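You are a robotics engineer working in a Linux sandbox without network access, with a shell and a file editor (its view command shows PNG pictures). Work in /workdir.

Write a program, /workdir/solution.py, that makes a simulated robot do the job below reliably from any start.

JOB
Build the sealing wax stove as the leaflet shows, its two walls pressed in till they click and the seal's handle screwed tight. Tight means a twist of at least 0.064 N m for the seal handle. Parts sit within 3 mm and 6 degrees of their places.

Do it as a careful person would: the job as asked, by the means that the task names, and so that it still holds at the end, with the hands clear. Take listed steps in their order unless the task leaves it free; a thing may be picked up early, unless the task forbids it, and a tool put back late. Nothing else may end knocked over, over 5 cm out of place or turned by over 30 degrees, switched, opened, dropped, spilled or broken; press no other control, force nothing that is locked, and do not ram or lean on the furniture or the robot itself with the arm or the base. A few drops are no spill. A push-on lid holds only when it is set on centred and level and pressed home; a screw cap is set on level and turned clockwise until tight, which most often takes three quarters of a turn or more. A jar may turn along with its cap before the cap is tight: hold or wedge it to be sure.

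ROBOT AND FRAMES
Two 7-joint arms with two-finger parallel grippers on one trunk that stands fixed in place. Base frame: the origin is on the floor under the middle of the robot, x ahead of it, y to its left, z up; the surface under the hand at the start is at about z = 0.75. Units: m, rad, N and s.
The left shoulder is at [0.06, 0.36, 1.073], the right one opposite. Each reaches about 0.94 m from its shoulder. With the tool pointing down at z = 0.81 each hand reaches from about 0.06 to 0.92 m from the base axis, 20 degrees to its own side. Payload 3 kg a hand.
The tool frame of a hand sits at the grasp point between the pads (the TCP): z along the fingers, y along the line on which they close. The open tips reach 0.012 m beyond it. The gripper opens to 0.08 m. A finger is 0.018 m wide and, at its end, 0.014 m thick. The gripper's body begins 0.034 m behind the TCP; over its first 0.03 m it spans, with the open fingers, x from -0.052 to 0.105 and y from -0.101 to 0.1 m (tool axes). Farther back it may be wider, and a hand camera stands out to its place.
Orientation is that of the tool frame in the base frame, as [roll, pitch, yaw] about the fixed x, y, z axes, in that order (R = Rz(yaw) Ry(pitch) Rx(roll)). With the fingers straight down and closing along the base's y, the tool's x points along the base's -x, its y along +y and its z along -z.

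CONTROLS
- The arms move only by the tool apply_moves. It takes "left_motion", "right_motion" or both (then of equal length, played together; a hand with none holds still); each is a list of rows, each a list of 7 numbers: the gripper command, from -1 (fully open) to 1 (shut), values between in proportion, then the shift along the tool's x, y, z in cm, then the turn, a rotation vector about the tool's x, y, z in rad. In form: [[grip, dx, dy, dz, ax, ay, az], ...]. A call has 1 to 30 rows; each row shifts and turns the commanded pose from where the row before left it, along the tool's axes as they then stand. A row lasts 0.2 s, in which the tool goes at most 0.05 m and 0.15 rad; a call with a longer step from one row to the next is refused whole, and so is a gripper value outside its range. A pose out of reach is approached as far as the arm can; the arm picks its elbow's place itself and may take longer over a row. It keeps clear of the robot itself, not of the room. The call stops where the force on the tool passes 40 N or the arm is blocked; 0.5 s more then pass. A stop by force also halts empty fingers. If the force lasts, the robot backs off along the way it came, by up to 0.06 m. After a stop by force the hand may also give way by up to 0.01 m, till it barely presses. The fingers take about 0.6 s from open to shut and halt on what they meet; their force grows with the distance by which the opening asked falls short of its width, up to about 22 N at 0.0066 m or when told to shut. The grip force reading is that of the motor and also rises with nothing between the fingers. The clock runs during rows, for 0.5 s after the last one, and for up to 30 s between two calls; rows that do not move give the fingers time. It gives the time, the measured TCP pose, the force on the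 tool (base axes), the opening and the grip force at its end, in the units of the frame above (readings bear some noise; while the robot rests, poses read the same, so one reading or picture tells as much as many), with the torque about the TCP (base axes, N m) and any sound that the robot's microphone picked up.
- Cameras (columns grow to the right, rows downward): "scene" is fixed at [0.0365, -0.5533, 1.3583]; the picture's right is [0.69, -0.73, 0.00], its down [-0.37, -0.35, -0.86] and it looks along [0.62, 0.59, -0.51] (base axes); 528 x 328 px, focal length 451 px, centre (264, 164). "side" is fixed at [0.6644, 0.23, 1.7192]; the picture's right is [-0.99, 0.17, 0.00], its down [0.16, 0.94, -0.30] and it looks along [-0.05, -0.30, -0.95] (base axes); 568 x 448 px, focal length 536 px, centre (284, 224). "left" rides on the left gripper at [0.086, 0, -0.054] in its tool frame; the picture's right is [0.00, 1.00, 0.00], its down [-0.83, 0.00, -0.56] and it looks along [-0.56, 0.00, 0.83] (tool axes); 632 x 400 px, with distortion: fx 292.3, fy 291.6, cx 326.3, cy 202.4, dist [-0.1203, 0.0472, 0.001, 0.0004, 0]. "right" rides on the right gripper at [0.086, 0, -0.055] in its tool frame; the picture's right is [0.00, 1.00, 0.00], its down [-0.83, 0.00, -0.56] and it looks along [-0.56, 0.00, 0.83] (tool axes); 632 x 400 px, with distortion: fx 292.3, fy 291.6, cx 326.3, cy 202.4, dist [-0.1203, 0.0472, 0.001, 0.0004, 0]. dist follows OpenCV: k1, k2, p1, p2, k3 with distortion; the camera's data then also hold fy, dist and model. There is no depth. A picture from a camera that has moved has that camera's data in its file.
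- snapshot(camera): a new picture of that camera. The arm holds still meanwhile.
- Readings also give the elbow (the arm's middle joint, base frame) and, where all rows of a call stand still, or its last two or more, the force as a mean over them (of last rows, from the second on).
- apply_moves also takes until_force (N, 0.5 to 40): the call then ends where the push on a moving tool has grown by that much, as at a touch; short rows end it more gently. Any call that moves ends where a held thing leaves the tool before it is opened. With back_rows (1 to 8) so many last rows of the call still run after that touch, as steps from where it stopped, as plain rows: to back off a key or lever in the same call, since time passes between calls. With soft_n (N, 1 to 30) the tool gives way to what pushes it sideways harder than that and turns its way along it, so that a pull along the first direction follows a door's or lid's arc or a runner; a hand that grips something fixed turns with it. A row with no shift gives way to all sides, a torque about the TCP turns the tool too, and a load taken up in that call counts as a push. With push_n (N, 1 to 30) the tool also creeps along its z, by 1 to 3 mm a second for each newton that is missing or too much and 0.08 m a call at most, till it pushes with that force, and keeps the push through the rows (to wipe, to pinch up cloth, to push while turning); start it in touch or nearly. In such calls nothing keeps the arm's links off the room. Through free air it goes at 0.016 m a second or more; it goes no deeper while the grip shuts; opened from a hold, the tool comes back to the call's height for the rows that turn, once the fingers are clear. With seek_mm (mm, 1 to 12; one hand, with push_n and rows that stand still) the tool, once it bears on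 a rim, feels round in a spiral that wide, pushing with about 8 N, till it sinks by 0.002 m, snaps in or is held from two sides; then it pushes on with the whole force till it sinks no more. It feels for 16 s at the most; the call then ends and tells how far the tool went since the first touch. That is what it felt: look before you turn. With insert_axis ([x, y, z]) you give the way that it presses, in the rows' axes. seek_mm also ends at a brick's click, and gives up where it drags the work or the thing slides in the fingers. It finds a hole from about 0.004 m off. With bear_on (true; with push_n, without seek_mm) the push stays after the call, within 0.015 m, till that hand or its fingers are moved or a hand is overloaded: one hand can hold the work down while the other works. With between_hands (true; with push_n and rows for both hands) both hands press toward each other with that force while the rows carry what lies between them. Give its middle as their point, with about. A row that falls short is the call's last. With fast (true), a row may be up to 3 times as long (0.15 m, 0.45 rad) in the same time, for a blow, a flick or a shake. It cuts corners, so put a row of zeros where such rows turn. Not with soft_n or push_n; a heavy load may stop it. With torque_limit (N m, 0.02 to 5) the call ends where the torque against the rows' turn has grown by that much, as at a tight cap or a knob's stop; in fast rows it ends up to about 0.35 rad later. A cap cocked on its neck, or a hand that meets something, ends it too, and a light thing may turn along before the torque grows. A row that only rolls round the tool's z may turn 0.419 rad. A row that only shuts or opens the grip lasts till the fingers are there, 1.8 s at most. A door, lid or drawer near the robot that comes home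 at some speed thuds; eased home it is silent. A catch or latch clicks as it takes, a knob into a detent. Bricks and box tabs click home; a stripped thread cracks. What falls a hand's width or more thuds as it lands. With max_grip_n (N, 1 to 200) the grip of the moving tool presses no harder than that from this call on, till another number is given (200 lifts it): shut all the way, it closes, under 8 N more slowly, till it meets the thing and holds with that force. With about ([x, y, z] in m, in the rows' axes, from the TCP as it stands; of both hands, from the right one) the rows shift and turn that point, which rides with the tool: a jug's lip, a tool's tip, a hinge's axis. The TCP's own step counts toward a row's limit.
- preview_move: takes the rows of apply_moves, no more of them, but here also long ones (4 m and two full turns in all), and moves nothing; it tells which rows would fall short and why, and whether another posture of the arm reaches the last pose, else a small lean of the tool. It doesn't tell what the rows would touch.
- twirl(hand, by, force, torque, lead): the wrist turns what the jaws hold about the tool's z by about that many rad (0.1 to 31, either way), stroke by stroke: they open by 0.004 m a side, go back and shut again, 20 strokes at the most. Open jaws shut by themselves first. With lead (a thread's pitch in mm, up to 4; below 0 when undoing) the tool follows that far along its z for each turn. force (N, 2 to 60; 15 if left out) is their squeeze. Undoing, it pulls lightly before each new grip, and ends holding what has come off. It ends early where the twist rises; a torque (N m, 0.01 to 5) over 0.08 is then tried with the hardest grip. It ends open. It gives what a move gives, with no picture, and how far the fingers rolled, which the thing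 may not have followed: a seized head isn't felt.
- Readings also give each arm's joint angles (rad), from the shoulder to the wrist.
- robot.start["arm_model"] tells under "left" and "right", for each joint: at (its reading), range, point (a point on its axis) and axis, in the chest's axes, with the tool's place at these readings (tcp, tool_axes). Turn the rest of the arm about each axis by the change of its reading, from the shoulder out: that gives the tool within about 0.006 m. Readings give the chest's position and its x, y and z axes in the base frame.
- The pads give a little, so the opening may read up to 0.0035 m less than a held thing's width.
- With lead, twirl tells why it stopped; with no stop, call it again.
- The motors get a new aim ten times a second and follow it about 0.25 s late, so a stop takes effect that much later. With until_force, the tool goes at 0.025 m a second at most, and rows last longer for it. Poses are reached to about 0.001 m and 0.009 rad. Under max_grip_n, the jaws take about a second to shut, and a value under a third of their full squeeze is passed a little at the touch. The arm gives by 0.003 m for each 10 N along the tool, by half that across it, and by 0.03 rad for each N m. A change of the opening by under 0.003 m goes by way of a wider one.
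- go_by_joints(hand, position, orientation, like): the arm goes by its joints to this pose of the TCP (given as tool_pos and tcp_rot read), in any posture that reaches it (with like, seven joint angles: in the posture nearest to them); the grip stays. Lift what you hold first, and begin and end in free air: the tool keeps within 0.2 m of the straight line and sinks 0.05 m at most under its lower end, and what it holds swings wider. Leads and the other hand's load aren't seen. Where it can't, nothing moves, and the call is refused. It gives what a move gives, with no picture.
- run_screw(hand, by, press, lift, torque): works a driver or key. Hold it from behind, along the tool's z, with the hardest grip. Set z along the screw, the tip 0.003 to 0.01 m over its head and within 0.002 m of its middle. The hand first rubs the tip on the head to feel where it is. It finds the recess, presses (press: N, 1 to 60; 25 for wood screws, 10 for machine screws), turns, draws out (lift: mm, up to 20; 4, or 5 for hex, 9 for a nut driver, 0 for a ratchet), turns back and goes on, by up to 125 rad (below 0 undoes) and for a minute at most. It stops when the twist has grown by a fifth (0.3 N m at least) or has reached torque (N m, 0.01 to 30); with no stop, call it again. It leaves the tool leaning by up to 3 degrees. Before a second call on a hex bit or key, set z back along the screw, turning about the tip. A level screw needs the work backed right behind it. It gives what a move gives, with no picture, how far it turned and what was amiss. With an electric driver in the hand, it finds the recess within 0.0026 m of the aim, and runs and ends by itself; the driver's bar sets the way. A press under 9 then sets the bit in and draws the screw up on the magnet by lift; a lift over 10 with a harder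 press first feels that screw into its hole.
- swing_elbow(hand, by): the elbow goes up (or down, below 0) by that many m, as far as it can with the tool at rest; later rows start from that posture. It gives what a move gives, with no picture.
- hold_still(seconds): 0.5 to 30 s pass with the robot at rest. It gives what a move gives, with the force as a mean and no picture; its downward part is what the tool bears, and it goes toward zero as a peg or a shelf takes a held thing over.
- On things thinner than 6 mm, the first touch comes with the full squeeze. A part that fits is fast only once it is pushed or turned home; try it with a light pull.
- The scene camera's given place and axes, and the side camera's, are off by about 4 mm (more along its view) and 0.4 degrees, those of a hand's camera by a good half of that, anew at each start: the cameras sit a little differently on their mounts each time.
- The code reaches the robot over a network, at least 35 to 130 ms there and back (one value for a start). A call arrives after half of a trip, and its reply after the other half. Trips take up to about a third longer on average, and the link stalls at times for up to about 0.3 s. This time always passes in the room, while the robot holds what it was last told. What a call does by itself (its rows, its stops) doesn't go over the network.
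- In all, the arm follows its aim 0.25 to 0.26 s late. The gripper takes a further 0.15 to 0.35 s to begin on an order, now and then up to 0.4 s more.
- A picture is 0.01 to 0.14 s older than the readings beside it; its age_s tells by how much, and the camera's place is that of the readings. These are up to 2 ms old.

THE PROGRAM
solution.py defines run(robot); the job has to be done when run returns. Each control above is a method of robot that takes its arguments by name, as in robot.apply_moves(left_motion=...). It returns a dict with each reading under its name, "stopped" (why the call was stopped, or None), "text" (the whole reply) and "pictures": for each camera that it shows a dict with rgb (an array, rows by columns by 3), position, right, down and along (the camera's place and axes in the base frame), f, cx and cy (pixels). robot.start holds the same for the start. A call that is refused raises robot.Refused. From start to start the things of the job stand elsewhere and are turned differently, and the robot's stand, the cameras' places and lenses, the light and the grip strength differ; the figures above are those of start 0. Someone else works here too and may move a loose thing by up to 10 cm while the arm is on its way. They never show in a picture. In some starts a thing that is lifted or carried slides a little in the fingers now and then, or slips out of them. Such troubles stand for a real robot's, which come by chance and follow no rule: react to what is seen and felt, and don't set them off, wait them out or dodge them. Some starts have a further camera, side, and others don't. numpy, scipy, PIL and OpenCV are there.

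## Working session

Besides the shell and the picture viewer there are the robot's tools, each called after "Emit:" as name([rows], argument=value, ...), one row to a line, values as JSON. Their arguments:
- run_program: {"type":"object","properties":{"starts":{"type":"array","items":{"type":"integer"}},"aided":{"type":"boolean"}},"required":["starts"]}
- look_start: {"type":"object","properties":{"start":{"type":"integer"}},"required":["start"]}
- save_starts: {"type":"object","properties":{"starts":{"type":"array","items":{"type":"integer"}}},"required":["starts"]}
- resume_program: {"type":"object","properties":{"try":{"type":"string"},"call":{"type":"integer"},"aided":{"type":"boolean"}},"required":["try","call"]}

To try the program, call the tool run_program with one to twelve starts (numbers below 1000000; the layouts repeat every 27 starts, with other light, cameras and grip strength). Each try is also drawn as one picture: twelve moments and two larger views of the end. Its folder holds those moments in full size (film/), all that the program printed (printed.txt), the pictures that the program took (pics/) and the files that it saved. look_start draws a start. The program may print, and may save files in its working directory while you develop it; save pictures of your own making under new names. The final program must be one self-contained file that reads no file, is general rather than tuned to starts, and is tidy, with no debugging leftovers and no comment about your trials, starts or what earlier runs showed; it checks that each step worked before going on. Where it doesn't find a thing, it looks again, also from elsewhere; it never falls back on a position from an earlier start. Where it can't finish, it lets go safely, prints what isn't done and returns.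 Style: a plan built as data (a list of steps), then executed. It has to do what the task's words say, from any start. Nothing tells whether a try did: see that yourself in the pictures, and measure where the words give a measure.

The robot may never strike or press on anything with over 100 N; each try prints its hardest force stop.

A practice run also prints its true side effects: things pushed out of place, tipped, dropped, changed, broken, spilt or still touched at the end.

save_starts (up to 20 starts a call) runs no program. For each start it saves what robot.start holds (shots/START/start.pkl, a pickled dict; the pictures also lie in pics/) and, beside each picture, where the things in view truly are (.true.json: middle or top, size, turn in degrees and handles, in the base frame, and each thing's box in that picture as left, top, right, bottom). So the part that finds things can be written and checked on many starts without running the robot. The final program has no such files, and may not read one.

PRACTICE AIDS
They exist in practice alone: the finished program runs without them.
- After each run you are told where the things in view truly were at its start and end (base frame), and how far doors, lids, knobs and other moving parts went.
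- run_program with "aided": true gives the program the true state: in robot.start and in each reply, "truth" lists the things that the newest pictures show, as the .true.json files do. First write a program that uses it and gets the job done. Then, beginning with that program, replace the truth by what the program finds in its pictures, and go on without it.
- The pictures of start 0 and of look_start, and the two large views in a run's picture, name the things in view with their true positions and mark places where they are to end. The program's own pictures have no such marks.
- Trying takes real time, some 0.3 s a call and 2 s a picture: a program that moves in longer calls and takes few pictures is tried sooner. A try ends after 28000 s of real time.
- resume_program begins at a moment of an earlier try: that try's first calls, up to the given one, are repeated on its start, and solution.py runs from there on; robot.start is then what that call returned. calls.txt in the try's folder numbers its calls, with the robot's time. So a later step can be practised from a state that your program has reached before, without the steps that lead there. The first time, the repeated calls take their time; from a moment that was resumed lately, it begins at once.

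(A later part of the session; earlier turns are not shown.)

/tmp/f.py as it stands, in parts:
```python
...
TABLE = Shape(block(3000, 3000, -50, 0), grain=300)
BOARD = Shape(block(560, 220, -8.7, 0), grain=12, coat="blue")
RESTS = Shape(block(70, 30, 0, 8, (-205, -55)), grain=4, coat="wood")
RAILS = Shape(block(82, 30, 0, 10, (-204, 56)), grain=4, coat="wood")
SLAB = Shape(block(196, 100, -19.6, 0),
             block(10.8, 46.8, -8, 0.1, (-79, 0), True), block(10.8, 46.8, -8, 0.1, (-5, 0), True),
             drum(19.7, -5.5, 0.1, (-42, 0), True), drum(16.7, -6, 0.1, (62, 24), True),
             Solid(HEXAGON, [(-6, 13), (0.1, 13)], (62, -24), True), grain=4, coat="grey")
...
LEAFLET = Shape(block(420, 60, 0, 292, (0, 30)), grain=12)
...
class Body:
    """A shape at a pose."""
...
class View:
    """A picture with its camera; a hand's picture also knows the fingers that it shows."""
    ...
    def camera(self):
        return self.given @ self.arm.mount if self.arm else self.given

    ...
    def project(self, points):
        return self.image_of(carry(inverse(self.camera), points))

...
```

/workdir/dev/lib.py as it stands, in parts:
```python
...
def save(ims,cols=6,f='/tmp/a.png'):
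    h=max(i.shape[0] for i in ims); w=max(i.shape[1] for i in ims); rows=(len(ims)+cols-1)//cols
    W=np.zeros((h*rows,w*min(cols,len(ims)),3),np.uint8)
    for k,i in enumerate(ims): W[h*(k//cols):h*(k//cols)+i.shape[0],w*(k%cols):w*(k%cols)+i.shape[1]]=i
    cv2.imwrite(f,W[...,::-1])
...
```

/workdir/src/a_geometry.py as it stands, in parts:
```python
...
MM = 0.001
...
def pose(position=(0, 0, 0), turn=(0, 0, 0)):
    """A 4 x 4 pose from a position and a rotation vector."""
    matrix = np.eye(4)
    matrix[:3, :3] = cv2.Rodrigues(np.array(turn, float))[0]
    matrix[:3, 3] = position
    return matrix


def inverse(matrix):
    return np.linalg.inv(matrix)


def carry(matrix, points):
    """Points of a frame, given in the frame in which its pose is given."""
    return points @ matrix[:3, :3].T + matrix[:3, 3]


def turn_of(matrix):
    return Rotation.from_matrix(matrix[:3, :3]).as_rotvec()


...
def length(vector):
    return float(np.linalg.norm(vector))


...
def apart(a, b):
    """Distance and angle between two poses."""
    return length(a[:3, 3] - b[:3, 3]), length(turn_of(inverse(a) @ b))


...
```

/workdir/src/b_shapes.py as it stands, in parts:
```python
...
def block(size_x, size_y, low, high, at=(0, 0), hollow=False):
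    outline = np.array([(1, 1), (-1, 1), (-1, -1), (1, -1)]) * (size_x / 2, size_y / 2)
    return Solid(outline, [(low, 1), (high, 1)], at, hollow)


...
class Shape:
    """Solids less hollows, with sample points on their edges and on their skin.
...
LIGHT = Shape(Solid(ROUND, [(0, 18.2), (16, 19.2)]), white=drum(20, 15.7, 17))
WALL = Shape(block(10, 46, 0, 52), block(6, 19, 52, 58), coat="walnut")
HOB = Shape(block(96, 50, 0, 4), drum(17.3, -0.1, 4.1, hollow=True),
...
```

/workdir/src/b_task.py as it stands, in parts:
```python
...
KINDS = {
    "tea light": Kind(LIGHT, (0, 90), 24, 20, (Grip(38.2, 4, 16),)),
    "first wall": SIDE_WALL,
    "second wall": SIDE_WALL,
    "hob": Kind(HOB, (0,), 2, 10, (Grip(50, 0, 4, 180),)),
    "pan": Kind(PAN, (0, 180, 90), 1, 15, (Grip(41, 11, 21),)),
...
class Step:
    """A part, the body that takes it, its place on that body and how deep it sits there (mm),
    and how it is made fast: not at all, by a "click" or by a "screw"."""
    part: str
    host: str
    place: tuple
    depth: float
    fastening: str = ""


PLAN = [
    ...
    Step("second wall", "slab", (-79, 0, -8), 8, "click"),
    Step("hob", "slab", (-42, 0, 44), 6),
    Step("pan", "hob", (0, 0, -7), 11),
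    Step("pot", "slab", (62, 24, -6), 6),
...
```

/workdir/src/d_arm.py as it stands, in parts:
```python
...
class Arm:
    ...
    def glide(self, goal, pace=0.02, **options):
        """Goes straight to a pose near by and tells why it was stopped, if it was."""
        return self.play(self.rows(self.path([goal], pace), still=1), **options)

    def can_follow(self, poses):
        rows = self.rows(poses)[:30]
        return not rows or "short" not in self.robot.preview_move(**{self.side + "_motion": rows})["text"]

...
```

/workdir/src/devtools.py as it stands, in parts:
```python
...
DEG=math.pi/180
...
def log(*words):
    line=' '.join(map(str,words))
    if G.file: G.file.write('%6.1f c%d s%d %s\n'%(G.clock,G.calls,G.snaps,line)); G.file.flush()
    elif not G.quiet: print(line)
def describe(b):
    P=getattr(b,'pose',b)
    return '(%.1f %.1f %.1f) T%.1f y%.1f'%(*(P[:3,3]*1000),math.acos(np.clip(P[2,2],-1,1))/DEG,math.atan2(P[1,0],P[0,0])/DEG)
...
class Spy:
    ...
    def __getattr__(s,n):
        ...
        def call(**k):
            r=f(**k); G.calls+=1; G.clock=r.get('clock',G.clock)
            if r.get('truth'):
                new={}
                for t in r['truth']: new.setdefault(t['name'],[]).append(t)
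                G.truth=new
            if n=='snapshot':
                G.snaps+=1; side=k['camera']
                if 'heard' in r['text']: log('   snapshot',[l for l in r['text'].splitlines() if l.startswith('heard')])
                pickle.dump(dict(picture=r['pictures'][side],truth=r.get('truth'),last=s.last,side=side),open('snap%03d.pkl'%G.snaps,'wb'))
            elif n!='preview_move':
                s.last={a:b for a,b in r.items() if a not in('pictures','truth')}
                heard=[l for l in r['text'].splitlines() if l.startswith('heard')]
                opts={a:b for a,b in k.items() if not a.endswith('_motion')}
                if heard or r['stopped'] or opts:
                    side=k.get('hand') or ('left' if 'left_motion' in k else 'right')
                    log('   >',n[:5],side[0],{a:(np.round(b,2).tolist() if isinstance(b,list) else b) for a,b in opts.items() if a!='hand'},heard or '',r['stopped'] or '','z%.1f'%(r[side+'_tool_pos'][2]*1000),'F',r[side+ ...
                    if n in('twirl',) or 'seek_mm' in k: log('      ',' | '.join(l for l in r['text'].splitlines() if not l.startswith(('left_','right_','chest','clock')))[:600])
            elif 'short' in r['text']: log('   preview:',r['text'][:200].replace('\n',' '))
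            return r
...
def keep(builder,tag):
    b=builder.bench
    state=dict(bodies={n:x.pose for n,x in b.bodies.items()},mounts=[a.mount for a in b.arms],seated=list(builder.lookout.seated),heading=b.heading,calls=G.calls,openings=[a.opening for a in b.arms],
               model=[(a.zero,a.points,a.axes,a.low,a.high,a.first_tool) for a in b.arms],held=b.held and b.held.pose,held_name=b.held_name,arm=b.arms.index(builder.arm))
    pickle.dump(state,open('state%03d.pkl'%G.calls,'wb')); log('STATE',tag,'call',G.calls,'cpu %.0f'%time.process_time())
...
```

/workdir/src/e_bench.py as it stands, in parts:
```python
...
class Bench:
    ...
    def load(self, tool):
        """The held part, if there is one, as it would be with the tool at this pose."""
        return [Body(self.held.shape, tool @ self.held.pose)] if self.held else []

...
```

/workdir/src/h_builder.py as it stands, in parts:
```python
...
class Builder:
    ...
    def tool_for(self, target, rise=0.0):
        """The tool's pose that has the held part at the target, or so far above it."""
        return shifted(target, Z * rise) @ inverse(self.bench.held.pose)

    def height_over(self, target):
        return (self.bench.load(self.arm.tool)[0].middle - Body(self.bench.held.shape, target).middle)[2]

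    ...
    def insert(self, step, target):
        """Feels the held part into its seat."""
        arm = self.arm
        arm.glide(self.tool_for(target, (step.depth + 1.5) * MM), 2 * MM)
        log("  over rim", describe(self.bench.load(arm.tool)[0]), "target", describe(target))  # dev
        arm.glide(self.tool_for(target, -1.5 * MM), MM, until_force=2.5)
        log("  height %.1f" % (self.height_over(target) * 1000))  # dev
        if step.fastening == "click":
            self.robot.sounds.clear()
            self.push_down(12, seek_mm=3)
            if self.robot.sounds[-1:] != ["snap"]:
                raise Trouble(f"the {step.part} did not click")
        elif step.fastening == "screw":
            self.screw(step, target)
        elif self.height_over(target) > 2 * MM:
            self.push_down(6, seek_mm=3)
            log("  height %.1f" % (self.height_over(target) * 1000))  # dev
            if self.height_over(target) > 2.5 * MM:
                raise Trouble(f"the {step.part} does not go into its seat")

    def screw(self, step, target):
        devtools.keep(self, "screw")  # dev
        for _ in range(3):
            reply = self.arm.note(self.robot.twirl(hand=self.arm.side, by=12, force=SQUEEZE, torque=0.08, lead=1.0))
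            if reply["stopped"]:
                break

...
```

Emit:
run_program(starts=[25,9], aided=true)

```text
start 25: the program ran to its end; ended at 100 s after 53 calls; force stops 0; side effects: none; picture: runs/011_start25/film.png
truly, at the start (base frame, m): stone slab middle [0.584, -0.066, 0.769], turned -91.0 degrees; tea light middle [0.489, -0.125, 0.767], turned -175.0 degrees; hob plate middle [0.501, 0.139, 0.769], turned -91.0 degrees; melting pan middle [0.614, -0.421, 0.76], turned -127.0 degrees; wax bead pot middle [0.556, -0.202, 0.773], turned 62.0 degrees; six-sided seal head middle [0.481, 0.038, 0.77], turned 116.0 degrees; side wall middle [0.612, 0.168, 0.788], turned -91.0 degrees; side wall middle [0.611, 0.108, 0.788], turned -91.0 degrees; seal handle middle [0.427, -0.318, 0.781], turned -164.0 degrees; blue project board middle [0.554, -0.066, 0.759], turned -91.0 degrees; index card middle [0.74, 0.19, 0.751], turned -87.0 degrees; wax stove leaflet middle [0.785, -0.09, 0.883], turned -90.0 degrees; index card middle [0.86, 0.19, 0.751], turned -90.0 degrees
truly, at the end (base frame, m): stone slab middle [0.584, -0.066, 0.769], turned -91.0 degrees; tea light middle [0.496, -0.057, 0.767], turned -161.0 degrees; hob plate middle [0.501, 0.139, 0.769], turned -91.0 degrees; melting pan middle [0.614, -0.421, 0.76], turned -127.0 degrees; wax bead pot middle [0.556, -0.202, 0.773], turned 62.0 degrees; six-sided seal head middle [0.481, 0.038, 0.77], turned 116.0 degrees; side wall middle [0.612, 0.168, 0.788], turned -91.0 degrees; side wall middle [0.611, 0.108, 0.788], turned -91.0 degrees; seal handle middle [0.427, -0.318, 0.781], turned -164.0 degrees
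truly, parts that move: print key slides from 0 (shut) to 2 (open) mm: -0 at the start, -0 to -0 on the way, -0 at the end
tea light: the tea light is no longer where it was
Stopped, because the tea light is no longer where it was. Not done: tea light, first wall, second wall, hob, pan, pot, seal head, seal handle.

start 9: the program ran to its end; ended at 390 s after 259 calls; force stops 0; side effects: none; picture: runs/011_start9/film.png
truly, at the start (base frame, m): stone slab middle [0.613, -0.139, 0.769], turned -95.0 degrees; tea light middle [0.445, -0.109, 0.767], turned 137.0 degrees; hob plate middle [0.49, 0.085, 0.769], turned -90.0 degrees; melting pan middle [0.586, -0.489, 0.76], turned -55.0 degrees; wax bead pot middle [0.615, -0.418, 0.768], turned 155.0 degrees; six-sided seal head middle [0.44, -0.356, 0.77], turned -45.0 degrees; side wall middle [0.6, 0.115, 0.788], turned -90.0 degrees; side wall middle [0.6, 0.055, 0.788], turned -90.0 degrees; seal handle middle [0.56, -0.338, 0.79], turned 87.0 degrees; blue project board middle [0.545, -0.12, 0.759], turned -90.0 degrees; index card middle [0.74, 0.14, 0.751], turned -87.0 degrees; wax stove leaflet middle [0.785, -0.14, 0.883], turned -90.0 degrees
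truly, at the end (base frame, m): stone slab middle [0.613, -0.139, 0.769], turned -95.0 degrees; tea light middle [0.616, -0.097, 0.781], turned 132.0 degrees; hob plate middle [0.616, -0.098, 0.824], turned -96.0 degrees; melting pan middle [0.629, -0.098, 0.825], turned 85.0 degrees; wax bead pot middle [0.631, -0.202, 0.787], turned 51.0 degrees; six-sided seal head middle [0.584, -0.198, 0.784], turned 25.0 degrees; side wall middle [0.613, -0.134, 0.798], turned -95.0 degrees; side wall middle [0.62, -0.06, 0.799], turned -96.0 degrees; seal handle middle [0.562, -0.333, 0.79], turned 91.0 degrees
truly, parts that move: wax warmer switch slides from 0 (shut) to 12 (open) mm: 0 at the start, 0 to 0 on the way, 0 at the end; print key slides from 0 (shut) to 2 (open) mm: -0 at the start, -0 to -0 on the way, -0 at the end
seal handle: the right hand was stopped on its way: stopped in row 7 (right hand): the held thing left the tool; the commanded pose is now the measured one
Stopped, because the right hand was stopped on its way: stopped in row 7 (right hand): the held thing left the tool; the commanded pose is now the measured one. Not done: seal handle.
```

```bash
cd /workdir; grep -v candidate runs/011_start9/log.txt | cut -c1-230
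```

```text
  17.0 c17 s5 slab support [0.37 0.6 ]
  30.8 c26 s8 mount right [ 1.9  1.5  1.2 -1.3  1.2  1.1 -1.5 -3.2  0.8] [np.float64(0.75), np.float64(0.6), np.float64(0.72)]
  44.7 c36 s11 mount left [-0.5 -0.8  0.8  0.5  0.5  0.3  7.6 -5.1  2.4] [np.float64(0.7), np.float64(0.62), np.float64(0.74)]
  44.7 c36 s11     TRUTH hob err [ 0.   0.9 -0.1] tilt 0/0 yaw -90/-90.0
  44.7 c36 s11     TRUTH first wall err [ 1.1  1.  -0.9] tilt 0/0 yaw 90/-90.0
  44.7 c36 s11     TRUTH second wall err [ 0.6  0.6 -0.3] tilt 0/0 yaw -90/-90.0
  44.7 c36 s11     TRUTH seal handle err [ 0.2 -0.   0.5] tilt 0/0 yaw 157/87.0
  44.7 c36 s11     TRUTH seal head err [0.6 0.5 1.3] tilt 0/0 yaw 15/-45.0
  44.7 c36 s11     TRUTH pan err [-0.6  0.3  1. ] tilt 0/0 yaw -55/-55.0
  44.7 c36 s11     TRUTH pot err [0.6 0.1 0.9] tilt 17/18 yaw 113/155.0
  44.7 c36 s11     TRUTH tea light err [0.2 0.6 0.8] tilt 0/0 yaw -46/137.0
  44.7 c36 s11 STATE tea light call 36 cpu 41
  79.6 c42 s13     TRUTH tea light err [-0.3  0.8  0.9] tilt 0/0 yaw -46/137.0
  79.6 c42 s13 PICK tea light left cost 0.7 (444.7 -108.2 779.9) T180.0 y179.2 w 0.038200000000000005 (616.7 -96.2 792.8) T180.0 y174.5
  84.4 c46 s14   still there tea light 0.82 [0.1 0.3 0. ]
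  86.8 c47 s14    > apply l {'until_force': 4}   z781.2 F [-0.2, 0.2, -0.2] M [0.01, 0.02, -0.02] w54.2
  88.7 c48 s14    > apply l {'max_grip_n': 15}   z781.2 F [0.4, 0.4, 0.7] M [-0.02, -0.02, -0.02] w36.8
  93.3 c52 s15   load [0.59 0.53] moved [-0.4  0.8  0.2] [ 0.1  1.5 -0. ]
  93.3 c52 s15     TRUTH tea light err [0.5 1.1 0.7] tilt 1/0 yaw -51/132.0
  93.3 c52 s15   slab 0.67 (613.0 -138.1 778.3) T0.0 y-95.5
  96.3 c54 s16   load [0.66 0.54] moved [-0.1  0.5  0. ] [-0.3 -0.1  0. ]
  96.3 c54 s16     TRUTH tea light err [0.6 0.7 0.5] tilt 0/2 yaw -50/132.0
  96.3 c54 s16   slab 0.47 (613.3 -137.9 778.3) T0.0 y-95.4
  99.9 c56 s16   over rim (617.0 -95.2 779.9) T0.3 y-50.6 target (617.3 -96.1 772.8) T0.0 y-50.4
 102.2 c57 s16    > apply l {'until_force': 2.5}  stopped in row 8 (left hand): the force on the tool changed by as much as was asked; the commanded pose now lies on the row's line, as far along as the tool got z796.0 F [0.3, 0.0,
 102.2 c57 s16   height 1.7
 109.5 c65 s18 VERIFY tea light share 0.65 [-1.3  0.2  0. ] [-3.2  3.1 -0. ]
 109.5 c65 s18     TRUTH tea light err [ 0.3  0.9 -0.2] tilt 0/0 yaw -50/132.0
 109.5 c65 s18 STATE first wall call 65 cpu 46
 121.8 c72 s20     TRUTH first wall err [0.6 0.  0.4] tilt 0/0 yaw 90/-90.0
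 121.8 c72 s20 PICK first wall right cost 0.3 (600.6 115.0 804.4) T180.0 y-179.6 w 0.01 (613.8 -132.9 815.3) T180.0 y174.6
 125.7 c76 s21   still there first wall 0.51 [0.5 0.2 0. ]
 128.9 c77 s21    > apply r {'until_force': 4}   z803.8 F [-0.3, 0.3, 0.5] M [-0.01, 0.02, 0.0] w25.4
 130.7 c78 s21    > apply r {'max_grip_n': 15}   z803.9 F [0.0, -0.5, 1.1] M [0.03, 0.03, 0.0] w9.8
 135.7 c82 s22   load [0.56 0.51 0.46] moved [-0.4  0.1  0.4] [0.1 0.5 0.1]
 135.7 c82 s22     TRUTH first wall err [ 1.   0.5 -0.1] tilt 1/0 yaw 85/-95.0
 135.7 c82 s22   slab 0.7 (613.7 -138.8 778.3) T0.0 y-95.6
 138.9 c84 s23   load [0.61 0.55 0.41] moved [-0.3  0.2  0.2] [ 0.  -0.4  0.1]
 138.9 c84 s23     TRUTH first wall err [ 1.   0.4 -0.3] tilt 0/0 yaw 84/-95.0
 138.9 c84 s23   slab 0.5 (613.6 -138.8 778.3) T0.0 y-95.6
 142.1 c86 s23   over rim (613.9 -133.9 779.2) T0.3 y84.3 target (614.1 -133.8 770.3) T0.0 y84.4
 145.0 c87 s23    > apply r {'until_force': 2.5}  stopped in row 11 (right hand): the force on the tool changed by as much as was asked; the commanded pose now lies on the row's line, as far along as the tool got z816.1 F [0.6, 0.
 145.0 c87 s23   height 0.7
 146.7 c88 s23    > apply r {'push_n': 12, 'insert_axis': [-0.0, -0.0, 1.0], 'seek_mm': 3} ['heard: snap'] stopped in row 3 (right hand): it sank and bears again, or is held from two sides; the commanded pose is now the measured o
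 146.7 c88 s23        right joints allow a turn about the tool's z of: [2.269, -4.712] | the right tool went since the first touch: [-0.0003, 0.0004, -0.0008] | heard: snap | stopped in row 3 (right hand): it sank and bears again,
 153.8 c96 s25 VERIFY first wall share 0.54 [-0.2 -0.1  0.3] [ 0.2 -0.2 -0.2]
 153.8 c96 s25     TRUTH first wall err [1.1 0.2 0.3] tilt 0/0 yaw 84/-95.0
 153.8 c96 s25 STATE second wall call 96 cpu 51
 159.3 c102 s27     TRUTH second wall err [0.4 0.4 0.4] tilt 0/0 yaw -89/-90.0
 159.3 c102 s27 PICK second wall right cost 0.1 (600.4 55.4 804.4) T180.0 y-179.4 w 0.01 (621.3 -60.2 815.3) T180.0 y174.4
 163.2 c106 s28   still there second wall 0.48 [-0.1  0.   0. ]
 166.4 c107 s28    > apply r {'until_force': 4}   z804.3 F [0.0, -0.5, -0.3] M [0.03, 0.03, -0.01] w26.6
 168.4 c108 s28    > apply r {'max_grip_n': 15}   z804.1 F [-0.6, -1.8, 0.7] M [-0.05, 0.0, -0.06] w9.8
 173.0 c112 s29   load [0.58 0.54 0.53] moved [-1.   0.1  0. ] [ 0.2 -0.1  0.2]
 173.0 c112 s29     TRUTH second wall err [ 0.9 -0.2  0.1] tilt 1/1 yaw -96/-95.0
 173.0 c112 s29   slab 0.72 (613.7 -138.4 778.3) T0.0 y-95.5
 176.3 c114 s30   load [0.55 0.51 0.4 ] moved [0.3 0.5 0.5] [-0.1  0.2 -0. ]
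 176.3 c114 s30     TRUTH second wall err [ 1.  -0.1 -0.4] tilt 0/0 yaw -96/-95.0
 176.3 c114 s30   slab 0.59 (613.7 -138.5 778.3) T0.0 y-95.7
 179.7 c116 s30   over rim (621.6 -60.6 779.0) T0.1 y-95.5 target (621.5 -59.9 770.3) T0.0 y-95.7
 182.3 c117 s30    > apply r {'until_force': 2.5}  stopped in row 10 (right hand): the force on the tool changed by as much as was asked; the commanded pose now lies on the row's line, as far along as the tool got z817.0 F [0.5, -
 182.3 c117 s30   height 1.4
 184.2 c118 s30    > apply r {'push_n': 12, 'insert_axis': [0.0, -0.0, 1.0], 'seek_mm': 3} ['heard: snap'] stopped in row 3 (right hand): it sank and bears again, or is held from two sides; the commanded pose is now the measured o
 184.2 c118 s30        right joints allow a turn about the tool's z of: [2.094, -4.712] | the right tool went since the first touch: [0.0003, -0.0001, -0.0009] | heard: snap | stopped in row 3 (right hand): it sank and bears again
 191.2 c126 s32 VERIFY second wall share 0.58 [-0.9 -0.2 -0.1] [-0.3 -0.1 -0.6]
 191.2 c126 s32     TRUTH second wall err [1.5 0.1 0.3] tilt 0/0 yaw -96/-96.0
 191.2 c126 s32 STATE hob call 126 cpu 55
 197.3 c132 s34     TRUTH hob err [0.7 0.2 0.2] tilt 0/0 yaw 90/-90.0
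 197.3 c132 s34 PICK hob right cost 0.8 (490.7 85.2 773.2) T180.0 y-90.0 w 0.05 (617.8 -96.7 828.3) T180.0 y-95.7
 206.0 c136 s35   still there hob 0.51 [-0.2  0.7  0. ]
 208.6 c137 s35    > apply r {'until_force': 4}   z773.4 F [0.9, 0.7, 0.6] M [-0.01, 0.0, 0.02] w66.2
 210.6 c138 s35    > apply r {'max_grip_n': 15}   z773.2 F [0.5, 0.7, -0.4] M [-0.01, 0.02, 0.02] w49.8
 215.5 c142 s36   load [0.53 0.47] moved [-0.9 -0.6  0.4] [-0.  -0.6  0.1]
 215.5 c142 s36     TRUTH hob err [ 0.4  0.5 -0.3] tilt 0/0 yaw 84/-96.0
 215.5 c142 s36   slab 0.83 (613.2 -139.0 778.3) T0.0 y-95.5
 217.9 c144 s37   load [0.53 0.47] moved [-0.3 -0.3 -0.4] [0.2 0.1 0.1]
 217.9 c144 s37     TRUTH hob err [ 0.6  1.1 -0.3] tilt 0/0 yaw 85/-95.0
 217.9 c144 s37   slab 0.7 (613.5 -138.7 778.3) T0.0 y-95.8
 221.6 c146 s37   over rim (616.6 -97.1 830.1) T0.1 y84.0 target (617.8 -96.9 822.3) T0.0 y84.2
 224.6 c147 s37    > apply r {'until_force': 2.5} ['heard: pop, pop']  z828.2 F [0.2, 1.3, 0.6] M [0.08, 0.02, -0.02] w49.8
 224.6 c147 s37   height -0.1
 233.4 c155 s39 VERIFY hob share 0.66 [-0.8 -0.6 -0.4] [ 0.4 -0.3  0.1]
 233.4 c155 s39     TRUTH hob err [1.8 1.1 1.3] tilt 0/0 yaw 84/-96.0
 233.4 c155 s39 STATE pan call 155 cpu 61
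 239.6 c161 s41     TRUTH pan err [0.1 0.6 1.1] tilt 0/0 yaw -55/-55.0
 239.6 c161 s41 PICK pan right cost 1.8 (596.1 -479.0 777.1) T170.0 y94.9 w 0.041 (616.5 -98.7 841.8) T170.0 y-125.8
 245.8 c165 s42   still there pan 0.54 [-0.4 -0.2  0. ]
 248.2 c166 s42    > apply r {'until_force': 4}   z778.2 F [0.0, 0.3, 0.6] M [0.0, 0.01, -0.01] w56.5
 250.1 c167 s42    > apply r {'max_grip_n': 15}   z778.3 F [-0.9, 0.9, -0.2] M [0.04, -0.01, 0.0] w40.8
 257.9 c171 s43   load [0.53 0.18 0.17] moved [-0.5 -0.3 -0.2] [-0.5 -0.7  1.2]
 257.9 c171 s43     TRUTH pan err [0.8 0.6 0.2] tilt 1/0 yaw 83/84.0
 257.9 c171 s43   slab 0.69 (613.2 -138.1 778.3) T0.0 y-95.4
 260.2 c173 s44   load [0.52 0.46 0.15] moved [-0.   0.1  0. ] [ 0.1  0.1 -0.5]
 260.2 c173 s44     TRUTH pan err [0.9 1.3 0.1] tilt 0/1 yaw 85/86.0
 260.2 c173 s44   slab 0.7 (613.3 -137.9 778.3) T0.0 y-95.4
 263.7 c175 s44   over rim (616.8 -96.2 828.5) T0.3 y84.3 target (617.2 -96.1 815.3) T0.0 y84.6
 267.2 c176 s44    > apply r {'until_force': 2.5} ['heard: snap'] stopped in row 14 (right hand): the force on the tool changed by as much as was asked; the commanded pose now lies on the row's line, as far along as the tool got z
 267.2 c176 s44   height -0.3
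 275.4 c184 s46 VERIFY pan share 0.63 [-0.8 -0.4  0.1] [-0.8 -0.3  0.5]
 275.4 c184 s46     TRUTH pan err [0.6 0.7 0.9] tilt 0/0 yaw 85/85.0
 275.4 c184 s46 STATE pot call 184 cpu 66
 282.2 c190 s48     TRUTH pot err [0.7 0.2 1.1] tilt 17/18 yaw 114/155.0
 282.2 c190 s48 PICK pot right cost 1.5 (616.1 -419.0 777.3) T171.3 y-111.3 w 0.032 (632.5 -202.7 795.2) T170.0 y144.6
 290.0 c194 s49   still there pot 0.66 [-0.  -0.2  0. ]
 293.2 c195 s49    > apply r {'until_force': 4}   z776.0 F [-0.3, 0.8, 0.1] M [-0.01, 0.03, 0.0] w47.7
 295.3 c196 s49    > apply r {'max_grip_n': 15}   z776.1 F [0.7, 0.4, 0.7] M [0.01, 0.02, 0.01] w31.9
 301.9 c200 s50   load [0.65 0.58] moved [-0.2  0.1  0.5] [ 0.1 -1.4  0.1]
 301.9 c200 s50     TRUTH pot err [ 1.1 -0.2  0.2] tilt 2/1 yaw 10/51.0
 301.9 c200 s50   slab 0.65 (613.3 -138.9 778.3) T0.0 y-95.4
 305.1 c202 s51   load [0.66 0.6  0.26] moved [ 0.  -0.  -0.2] [ 0.4 -0.   0.2]
 305.1 c202 s51     TRUTH pot err [ 0.6 -0.2  0.4] tilt 0/1 yaw 9/50.0
 305.1 c202 s51   slab 0.62 (613.3 -139.0 778.3) T0.0 y-95.4
 308.1 c204 s51   over rim (631.2 -202.4 780.1) T0.4 y10.0 target (631.4 -202.9 772.3) T0.0 y9.6
 310.6 c205 s51    > apply r {'until_force': 2.5}  stopped in row 10 (right hand): the force on the tool changed by as much as was asked; the commanded pose now lies on the row's line, as far along as the tool got z794.7 F [0.3, 0
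 310.6 c205 s51   height 0.4
 319.2 c213 s53 VERIFY pot share 0.59 [0.5 1.1 0.6] [ 0.3  0.7 -0.3]
 319.2 c213 s53     TRUTH pot err [ 0.4 -0.9 -0. ] tilt 0/0 yaw 10/51.0
 319.2 c213 s53 STATE seal head call 213 cpu 71
 327.1 c219 s55     TRUTH seal head err [0.3 0.3 1.6] tilt 0/0 yaw 16/-45.0
 327.1 c219 s55 PICK seal head right cost 3.9 (438.2 -356.3 788.4) T170.0 y-164.3 w 0.007200000000000001 (583.4 -200.7 801.3) T170.0 y-95.4
 333.0 c223 s56   still there seal head 0.64 [ 0.6 -0.1  0. ]
 335.3 c224 s56    > apply r {'until_force': 4}   z789.4 F [-0.2, -0.2, 0.5] M [0.01, 0.0, 0.02] w24.0
 337.3 c225 s56    > apply r {'max_grip_n': 15}   z789.4 F [-0.3, 0.1, -0.5] M [-0.02, -0.01, 0.04] w6.2
 343.3 c229 s57   load [0.62 0.54 0.57] moved [ 0.1 -1.  -0.7] [-0.  -1.   0.7]
 343.3 c229 s57     TRUTH seal head err [1.1 0.7 1.7] tilt 1/0 yaw 84/24.0
 343.3 c229 s57   slab 0.69 (613.8 -138.3 778.3) T0.0 y-95.5
 346.5 c231 s58   load [0.51 0.25 0.45] moved [ 0.2  0.2 -0.4] [0.  0.7 0. ]
 346.5 c231 s58     TRUTH seal head err [1.1 0.6 1.7] tilt 0/1 yaw 85/25.0
 346.5 c231 s58   slab 0.6 (614.1 -138.0 778.3) T0.0 y-95.6
 350.0 c233 s58   over rim (584.5 -197.4 780.2) T0.2 y84.1 target (584.2 -197.3 772.3) T0.0 y84.4
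 351.6 c234 s58    > apply r {'until_force': 2.5}  stopped in row 5 (right hand): the force on the tool changed by as much as was asked; the commanded pose now lies on the row's line, as far along as the tool got z807.4 F [-0.6, -
 351.6 c234 s58   height 6.2
 359.4 c235 s58    > apply r {'push_n': 6, 'insert_axis': [-0.18, -0.0, 0.98], 'seek_mm': 3}  stopped in row 3 (right hand): it sank and bears again, or is held from two sides; the commanded pose is now the measured one z802.5 F [
 359.4 c235 s58        right joints allow a turn about the tool's z of: [3.84, -3.142] | the right tool went since the first touch: [0.0002, -0.0002, -0.0043] | stopped in row 3 (right hand): it sank and bears again, or is held fr
 359.4 c235 s58   height 1.3
 368.9 c243 s60 VERIFY seal head share 0.58 [-0.5 -0.6  0.7] [ 1.5 -1.   1.4]
 368.9 c243 s60     TRUTH seal head err [0.2 0.7 0.5] tilt 0/0 yaw 84/25.0
 368.9 c243 s60 STATE seal handle call 243 cpu 79
 374.1 c249 s62     TRUTH seal handle err [0.4 0.3 0.4] tilt 0/0 yaw 167/87.0
 374.1 c249 s62 PICK seal handle right cost 0.6 (560.4 -337.7 811.4) T180.0 y167.3 w 0.024800000000000003 (584.2 -197.3 838.3) T180.0 y174.4
 378.3 c253 s63   still there seal handle 0.81 [ 0.2 -0.2  0. ]
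 381.5 c254 s63    > apply r {'until_force': 4}   z812.5 F [0.2, 0.0, -0.4] M [0.01, 0.0, 0.03] w41.0
 383.5 c255 s63    > apply r {'max_grip_n': 15}   z812.4 F [0.5, -0.1, -0.3] M [-0.03, 0.03, -0.04] w23.8
 387.6 c258 s63    > apply r {}  stopped in row 7 (right hand): the held thing left the tool; the commanded pose is now the measured one z900.6 F [-0.8, 2.1, -0.9] M [-0.16, 0.04, 0.02] w0.0
 387.6 c258 s63 TROUBLE the right hand was stopped on its way: stopped in row 7 (right hand): the held thing left the tool; the commanded pose is now the measured one
```

View /workdir/runs/011_start9/film.png

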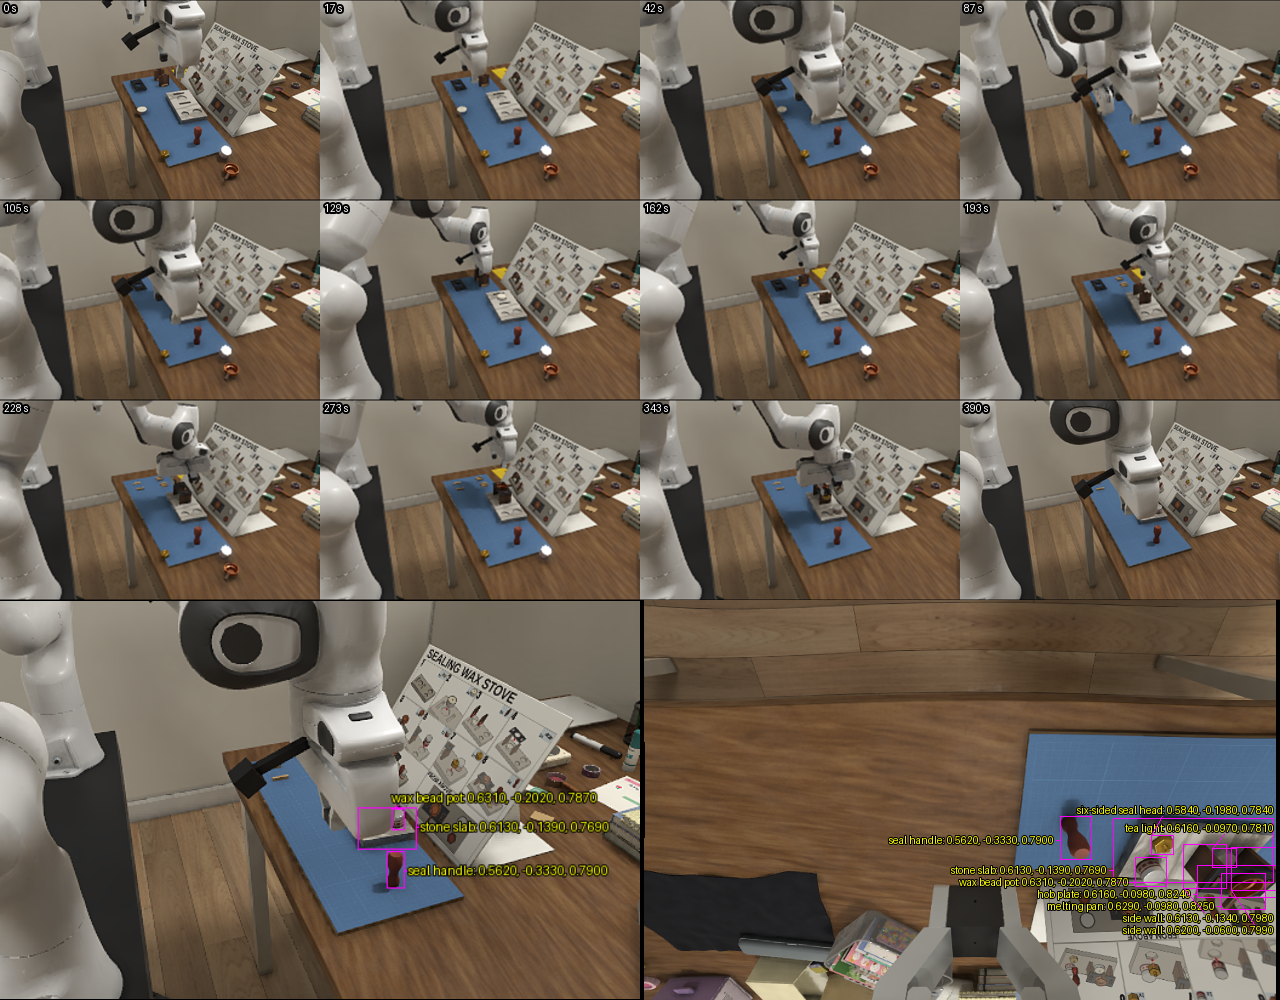

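```bash
cd /workdir/dev; cat >> lib.py <<'E'
def snap(run,n,mount=None):
    r=pickle.load(open(f'/workdir/runs/{run}/snap{n:03d}.pkl','rb')); side=r['side']; l=r['last']
    T=pose(l[side+'_tool_pos']); T[:3,:3]=Rotation.from_euler('xyz',l[side+'_tcp_rot']).as_matrix()
    if mount is None:
        fs=sorted(glob.glob(f'/workdir/runs/{run}/state*.pkl')); mount=pickle.load(open(fs[0],'rb'))['mounts'][side=='right'] if fs else np.eye(4)
    v=View(r['picture'],types.SimpleNamespace(tool=T,width=l[side+'_gripper_width'],mount=mount,side=side)); v.truth=r['truth']; return v
def state(run,c):
    st=pickle.load(open(f'/workdir/runs/{run}/state{c:03d}.pkl','rb')); sh=dict(table=TABLE,board=BOARD,rests=RESTS,rails=RAILS,slab=SLAB,leaflet=LEAFLET)
    st['bodies']={n:Body(sh[n] if n in sh else KINDS[n].shape,p) for n,p in st['bodies'].items()}; return st
def crop(v,point,span,size=420,gamma=0.6):
    c=v.project(np.array(point)); s=span/length(v.camera[:3,3]-point)*v.focal[0]
    im=cv2.warpAffine(v.rgb,np.array([[s/size,0,c[0]-s/2],[0,s/size,c[1]-s/2]]),(size,size),flags=cv2.INTER_CUBIC|cv2.WARP_INVERSE_MAP)
    return (255*(im/255.)**gamma).astype(np.uint8)
E
python - <<'E'
from lib import *
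r='011_start9'; st=state(r,155); hob=st['bodies']['hob']
ims=[]
for n in (36,37,38):
    v=snap(r,n); z={36:0.030,37:0.016,38:0}[n]
    ims+=[crop(v,carry(hob.pose,np.array([x,0,0.004+z])),0.05,400,0.45) for x in (-0.037,0.037)]
save([ims[k] for k in (0,2,4,1,3,5)],3)
E
```

```text
(no output)
```

View /tmp/a.png

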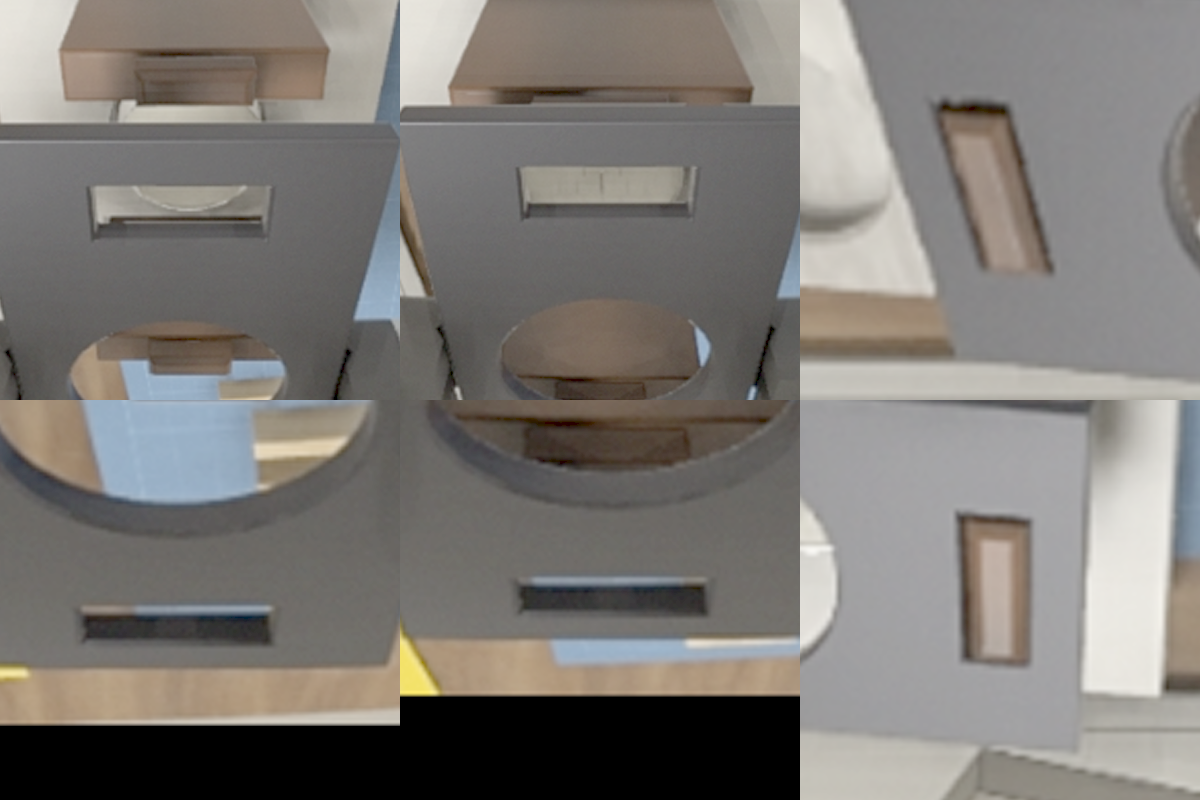

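```bash
cd /workdir/src; python - <<'E'
s=open('b_shapes.py').read()
s=s.replace('''WALL = Shape(block(10, 46, 0, 52), block(6, 19, 52, 58), coat="walnut")''','''WALL = Shape(block(10, 46, 0, 52), block(7, 19.5, 52, 57.5), coat="walnut")''')
open('b_shapes.py','w').write(s)
s=open('b_task.py').read()
s=s.replace('''    and how it is made fast: not at all, by a "click" or by a "screw"."""''','''    how it is made fast (not at all, by a "click" or by a "screw"), and how much of that depth
    it is left to slide by its own weight, since a stiff hand would lever the walls out."""''')
s=s.replace('''    fastening: str = ""
''','''    fastening: str = ""
    slide: float = 0
''')
s=s.replace('(-42, 0, 44), 6),','(-42, 0, 44), 6, slide=5.3),').replace('(0, 0, -7), 11),','(0, 0, -7), 11, slide=3),')
open('b_task.py','w').write(s)
s=open('d_arm.py').read()
s=s.replace('''    def can_follow(''','''    def settle(self, goal):
        """Corrects the pose till it is close to the goal."""
        for _ in range(4):
            distance, angle = apart(self.tool, goal)
            log("  settle", ((self.tool - goal)[:3, 3] * 1000).round(1), (turn_of(self.tool @ inverse(goal)) / DEG).round(1))  # dev
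            if distance > 0.4 * MM or angle > 0.4 * DEG:
                self.glide(goal)

    def can_follow(''')
open('d_arm.py','w').write(s)
s=open('h_builder.py').read()
s=s.replace('''        arm.glide(self.tool_for(target, (step.depth + 1.5) * MM), 2 * MM)
''','''        arm.settle(self.tool_for(target, (step.depth + 1.5) * MM))
''')
s=s.replace('''        arm.glide(self.tool_for(target, -1.5 * MM), MM, until_force=2.5)
        log("  height %.1f" % (self.height_over(target) * 1000))  # dev
''','''        arm.glide(self.tool_for(target, (step.slide or -1.5) * MM), MM, until_force=2.5)
        log("  height %.1f" % (self.height_over(target) * 1000), describe(self.bench.load(arm.tool)[0]))  # dev
''')
s=s.replace("elif self.height_over(target) > 2 * MM:","elif not step.slide and self.height_over(target) > 2 * MM:")
s=s.replace('''        devtools.keep(self, "screw")  # dev
''','''        devtools.keep(self, "screw")  # dev
        log("  screw", self.arm.reply["text"])  # dev
''')
open('h_builder.py','w').write(s)
s=open('devtools.py').read()
s=s.replace("r['stopped'] or '','z","(r['stopped'] or '').split(';')[0].replace('stopped in ','').replace('the force on the tool changed by as much as was asked','touch').replace(' (right hand)','').replace(' (left hand)',''),'z")
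s=s.replace("if n in('twirl',) or 'seek_mm' in k:","if n in('twirl',):")
open('devtools.py','w').write(s)
E
cd ..; python build.py dev resume=011_start9:126
```

```text
dev 1671 lines
```

Emit:
resume_program(try="011_start9", call=126, aided=true)

```text
start 9: the program ran to its end; ended at 586 s after 184 calls; force stops 0; side effects: none; picture: runs/012_start9/film.png
truly, at the start (base frame, m): stone slab middle [0.613, -0.139, 0.769], turned -95.0 degrees; tea light middle [0.445, -0.109, 0.767], turned 137.0 degrees; hob plate middle [0.49, 0.085, 0.769], turned -90.0 degrees; melting pan middle [0.586, -0.489, 0.76], turned -55.0 degrees; wax bead pot middle [0.615, -0.418, 0.768], turned 155.0 degrees; six-sided seal head middle [0.44, -0.356, 0.77], turned -45.0 degrees; side wall middle [0.6, 0.115, 0.788], turned -90.0 degrees; side wall middle [0.6, 0.055, 0.788], turned -90.0 degrees; seal handle middle [0.56, -0.338, 0.79], turned 87.0 degrees; blue project board middle [0.545, -0.12, 0.759], turned -90.0 degrees; index card middle [0.74, 0.14, 0.751], turned -87.0 degrees; wax stove leaflet middle [0.785, -0.14, 0.883], turned -90.0 degrees
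truly, at the end (base frame, m): stone slab middle [0.613, -0.139, 0.769], turned -95.0 degrees; tea light middle [0.616, -0.097, 0.781], turned 132.0 degrees; hob plate middle [0.616, -0.097, 0.824], turned -95.0 degrees; melting pan middle [0.603, -0.097, 0.825], turned -95.0 degrees; wax bead pot middle [0.631, -0.203, 0.787], turned 49.0 degrees; six-sided seal head middle [0.583, -0.198, 0.784], turned 22.0 degrees; side wall middle [0.613, -0.134, 0.799], turned -95.0 degrees; side wall middle [0.62, -0.06, 0.798], turned -95.0 degrees; seal handle middle [0.583, -0.198, 0.818], turned -163.0 degrees
truly, parts that move: wax warmer switch slides from 0 (shut) to 12 (open) mm: 0 at the start, 0 to 0 on the way, 0 at the end; print key slides from 0 (shut) to 2 (open) mm: -0 at the start, -0 to -0 on the way, -0 at the end
seal handle: the right hand was stopped on its way: stopped in row 7 (right hand): the held thing left the tool; the commanded pose is now the measured one
```

```bash
cd /workdir; grep -v -e candidate -e TRUTH -e "still there" -e " slab 0" -e " load " -e "until_force': 4" -e max_grip runs/012_start9/log.txt | cut -c1-330 | grep -v -e '^left_' -e '^right_' -e ^chest -e ^clock
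```

```text
 190.2 c126 s0 STATE hob call 126 cpu 2
 195.9 c132 s2 PICK hob right cost 0.8 (490.6 85.3 773.2) T180.0 y-90.1 w 0.05 (617.8 -96.7 828.3) T180.0 y-95.7
 216.6 c145 s5   settle [0.7 0.8 1.3] [-0.5 -0.1 -0.1]
 217.8 c146 s5   settle [-0.6  0.   0. ] [ 0.1  0.1 -0.2]
 218.8 c147 s5   settle [-0.4  0.1  0.6] [0.1 0.1 0.3]
 220.0 c148 s5   settle [ 0.2 -0.3  0.4] [ 0.2  0.1 -0.2]
 221.0 c149 s5   over rim (617.3 -97.1 829.4) T0.4 y-95.8 target (617.5 -97.0 822.3) T0.0 y-95.7
 222.5 c150 s5    > apply r {'until_force': 2.5}   z834.2 F [0.3, -0.4, -1.6] M [-0.03, 0.01, -0.01] w49.7
 222.5 c150 s5   height 5.5 (617.3 -96.8 827.8) T0.2 y-95.6
 232.1 c158 s7 VERIFY hob share 0.69 [-0.3  0.8 -0.7] [-0.5  0.2  0.8]
 232.1 c158 s7 STATE pan call 158 cpu 6
 238.0 c164 s9 PICK pan right cost 2.0 (596.4 -481.2 775.4) T180.0 y-99.9 w 0.041 (617.5 -97.0 840.3) T180.0 y-140.7
 260.1 c177 s12   settle [ 0.1 -0.3  1.4] [ 0.1 -0.  -0.1]
 261.2 c178 s12   settle [ 0.4 -0.7 -0.3] [ 0.1 -0.  -0.1]
 262.3 c179 s12   settle [ 0.7  0.5 -0.8] [ 0.1 -0.   0.4]
 263.5 c180 s12   settle [-0.8  0.2  0.3] [-0.4  0.2 -0.1]
 264.7 c181 s12   over rim (617.8 -95.9 827.7) T0.4 y-95.7 target (617.1 -96.5 815.3) T0.0 y-95.5
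 267.8 c182 s12    > apply r {'until_force': 2.5}   z844.7 F [0.1, 0.5, -0.1] M [0.01, -0.04, -0.01] w39.7
 267.8 c182 s12   height 3.6 (616.2 -98.1 818.9) T0.1 y-95.7
 275.4 c190 s14 VERIFY pan share 0.59 [-1.  -1.   0.1] [-0.5  0.3  0.1]
 275.4 c190 s14 STATE pot call 190 cpu 12
 282.6 c196 s16 PICK pot right cost 1.5 (616.1 -419.1 777.1) T171.4 y-111.4 w 0.032 (632.1 -203.2 795.2) T170.0 y144.5
 306.8 c209 s19   settle [-0.2  0.8  1.2] [ 0.   0.1 -0.1]
 307.9 c210 s19   settle [ 0.9  0.4 -0.1] [ 0.   0.1 -0.1]
 308.9 c211 s19   settle [-0.5 -0.2 -0. ] [ 0.   0.1 -0.1]
 309.9 c212 s19   settle [-0.  -0.2 -0.1] [0.1 0.2 0.3]
 309.9 c212 s19   over rim (631.2 -202.9 779.7) T0.2 y10.0 target (631.2 -202.7 772.3) T0.0 y9.6
 312.6 c213 s19    > apply r {'until_force': 2.5}  row 10: touch z796.5 F [-0.3, -1.0, 0.8] M [-0.02, 0.0, 0.01] w31.4
 312.6 c213 s19   height -0.2 (631.6 -202.8 772.1) T0.4 y9.5
 320.7 c221 s21 VERIFY pot share 0.61 [0.  0.3 0.6] [-0.1  0.5  0.9]
 320.7 c221 s21 STATE seal head call 221 cpu 19
 329.4 c227 s23 PICK seal head right cost 3.9 (438.4 -356.4 788.1) T170.0 y-164.2 w 0.007200000000000001 (583.2 -200.4 801.3) T170.0 y-95.4
 351.0 c240 s26   settle [0.3 0.1 1.1] [ 0.3  0.1 -0. ]
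 352.2 c241 s26   settle [-0.2  0.2  0.2] [-0.1 -0.1 -0.1]
 352.2 c241 s26   settle [-0.2  0.2  0.2] [-0.1 -0.1 -0.1]
 352.2 c241 s26   settle [-0.2  0.2  0.2] [-0.1 -0.1 -0.1]
 352.2 c241 s26   over rim (583.7 -197.2 780.0) T0.1 y84.2 target (583.9 -197.3 772.3) T0.0 y84.3
 353.8 c242 s26    > apply r {'until_force': 2.5}  row 5: touch z804.8 F [0.1, 0.2, -0.9] M [0.02, 0.03, 0.02] w6.9
 353.8 c242 s26   height 5.0 (583.8 -197.6 777.3) T0.1 y84.2
 359.0 c243 s26    > apply r {'push_n': 6, 'insert_axis': [-0.16, -0.01, 0.99], 'seek_mm': 3}  row 3: it sank and bears again, or is held from two sides z801.8 F [0.3, 0.5, 0.6] M [0.0, 0.0, 0.0] w6.9
 359.0 c243 s26   height 2.0
 368.2 c251 s28 VERIFY seal head share 0.59 [-0.8 -1.   0.4] [ 1.4 -0.6  1.5]
 368.2 c251 s28 STATE seal handle call 251 cpu 27
 373.4 c257 s30 PICK seal handle right cost 0.6 (560.3 -337.6 811.2) T180.0 y172.6 w 0.024800000000000003 (583.9 -197.3 838.3) T180.0 y174.3
 387.2 c266 s31    > apply r {}  row 7: the held thing left the tool z899.9 F [0.7, 0.4, -0.3] M [-0.08, 0.05, 0.01] w2.6
 387.2 c266 s31 TROUBLE the right hand was stopped on its way: stopped in row 7 (right hand): the held thing left the tool; the commanded pose is now the measured one
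 390.1 c268 s31 STATE seal handle call 268 cpu 31
 399.9 c280 s35 PICK seal handle right cost 0.6 (559.7 -337.8 811.5) T180.0 y175.8 w 0.024800000000000003 (583.9 -197.3 838.3) T180.0 y174.3
 418.5 c293 s38   settle [ 0.9 -0.6  1.6] [0.2 0.2 0. ]
 419.7 c294 s38   settle [-0.6 -0.   0.2] [-0.4 -0.2 -0. ]
 420.9 c295 s38   settle [0.8 0.2 0.3] [0.2 0.2 0. ]
 421.9 c296 s38   settle [-0.9  0.6  0.4] [0.2 0.2 0. ]
 423.0 c297 s38   over rim (584.0 -198.9 795.8) T0.3 y129.6 target (583.9 -198.2 786.3) T0.0 y129.6
 424.5 c298 s38    > apply r {'until_force': 2.5}  row 5: touch z846.1 F [1.2, -0.1, 0.7] M [0.01, -0.03, -0.02] w23.7
 424.5 c298 s38   height 8.2 (583.9 -198.9 794.5) T0.4 y129.6
 424.5 c298 s38 STATE screw call 298 cpu 36
 424.5 c298 s38   screw clock: 424.5
right joints allow a turn about the tool's z of: [2.443, -4.712]
stopped in row 5 (right hand): the force on the tool changed by as much as was asked; the commanded pose now lies on the row's line, as far along as the tool got
 477.4 c299 s38    > twirl r {'by': 12, 'force': 15, 'torque': 0.08, 'lead': 1.0}   z845.5 F [0.3, 0.5, 0.2] M [0.03, -0.02, 0.01] w37.7
 477.4 c299 s38        fingers rolled: 12.008 | strokes: 6
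 521.6 c300 s38    > twirl r {'by': 12, 'force': 15, 'torque': 0.08, 'lead': 1.0}   z844.6 F [0.0, 0.3, 0.4] M [-0.01, 0.02, 0.01] w37.7
 521.6 c300 s38        fingers rolled: 12.008 | strokes: 5
 574.4 c301 s38    > twirl r {'by': 12, 'force': 15, 'torque': 0.08, 'lead': 1.0}   z842.8 F [-0.7, -0.2, 0.5] M [0.0, -0.03, -0.01] w37.7
 574.4 c301 s38        fingers rolled: 12.008 | strokes: 5
 582.9 c309 s40 VERIFY seal handle share 0.74 [-0.3 -0.1  1.2] [-0.   0.2 -1.3]
```

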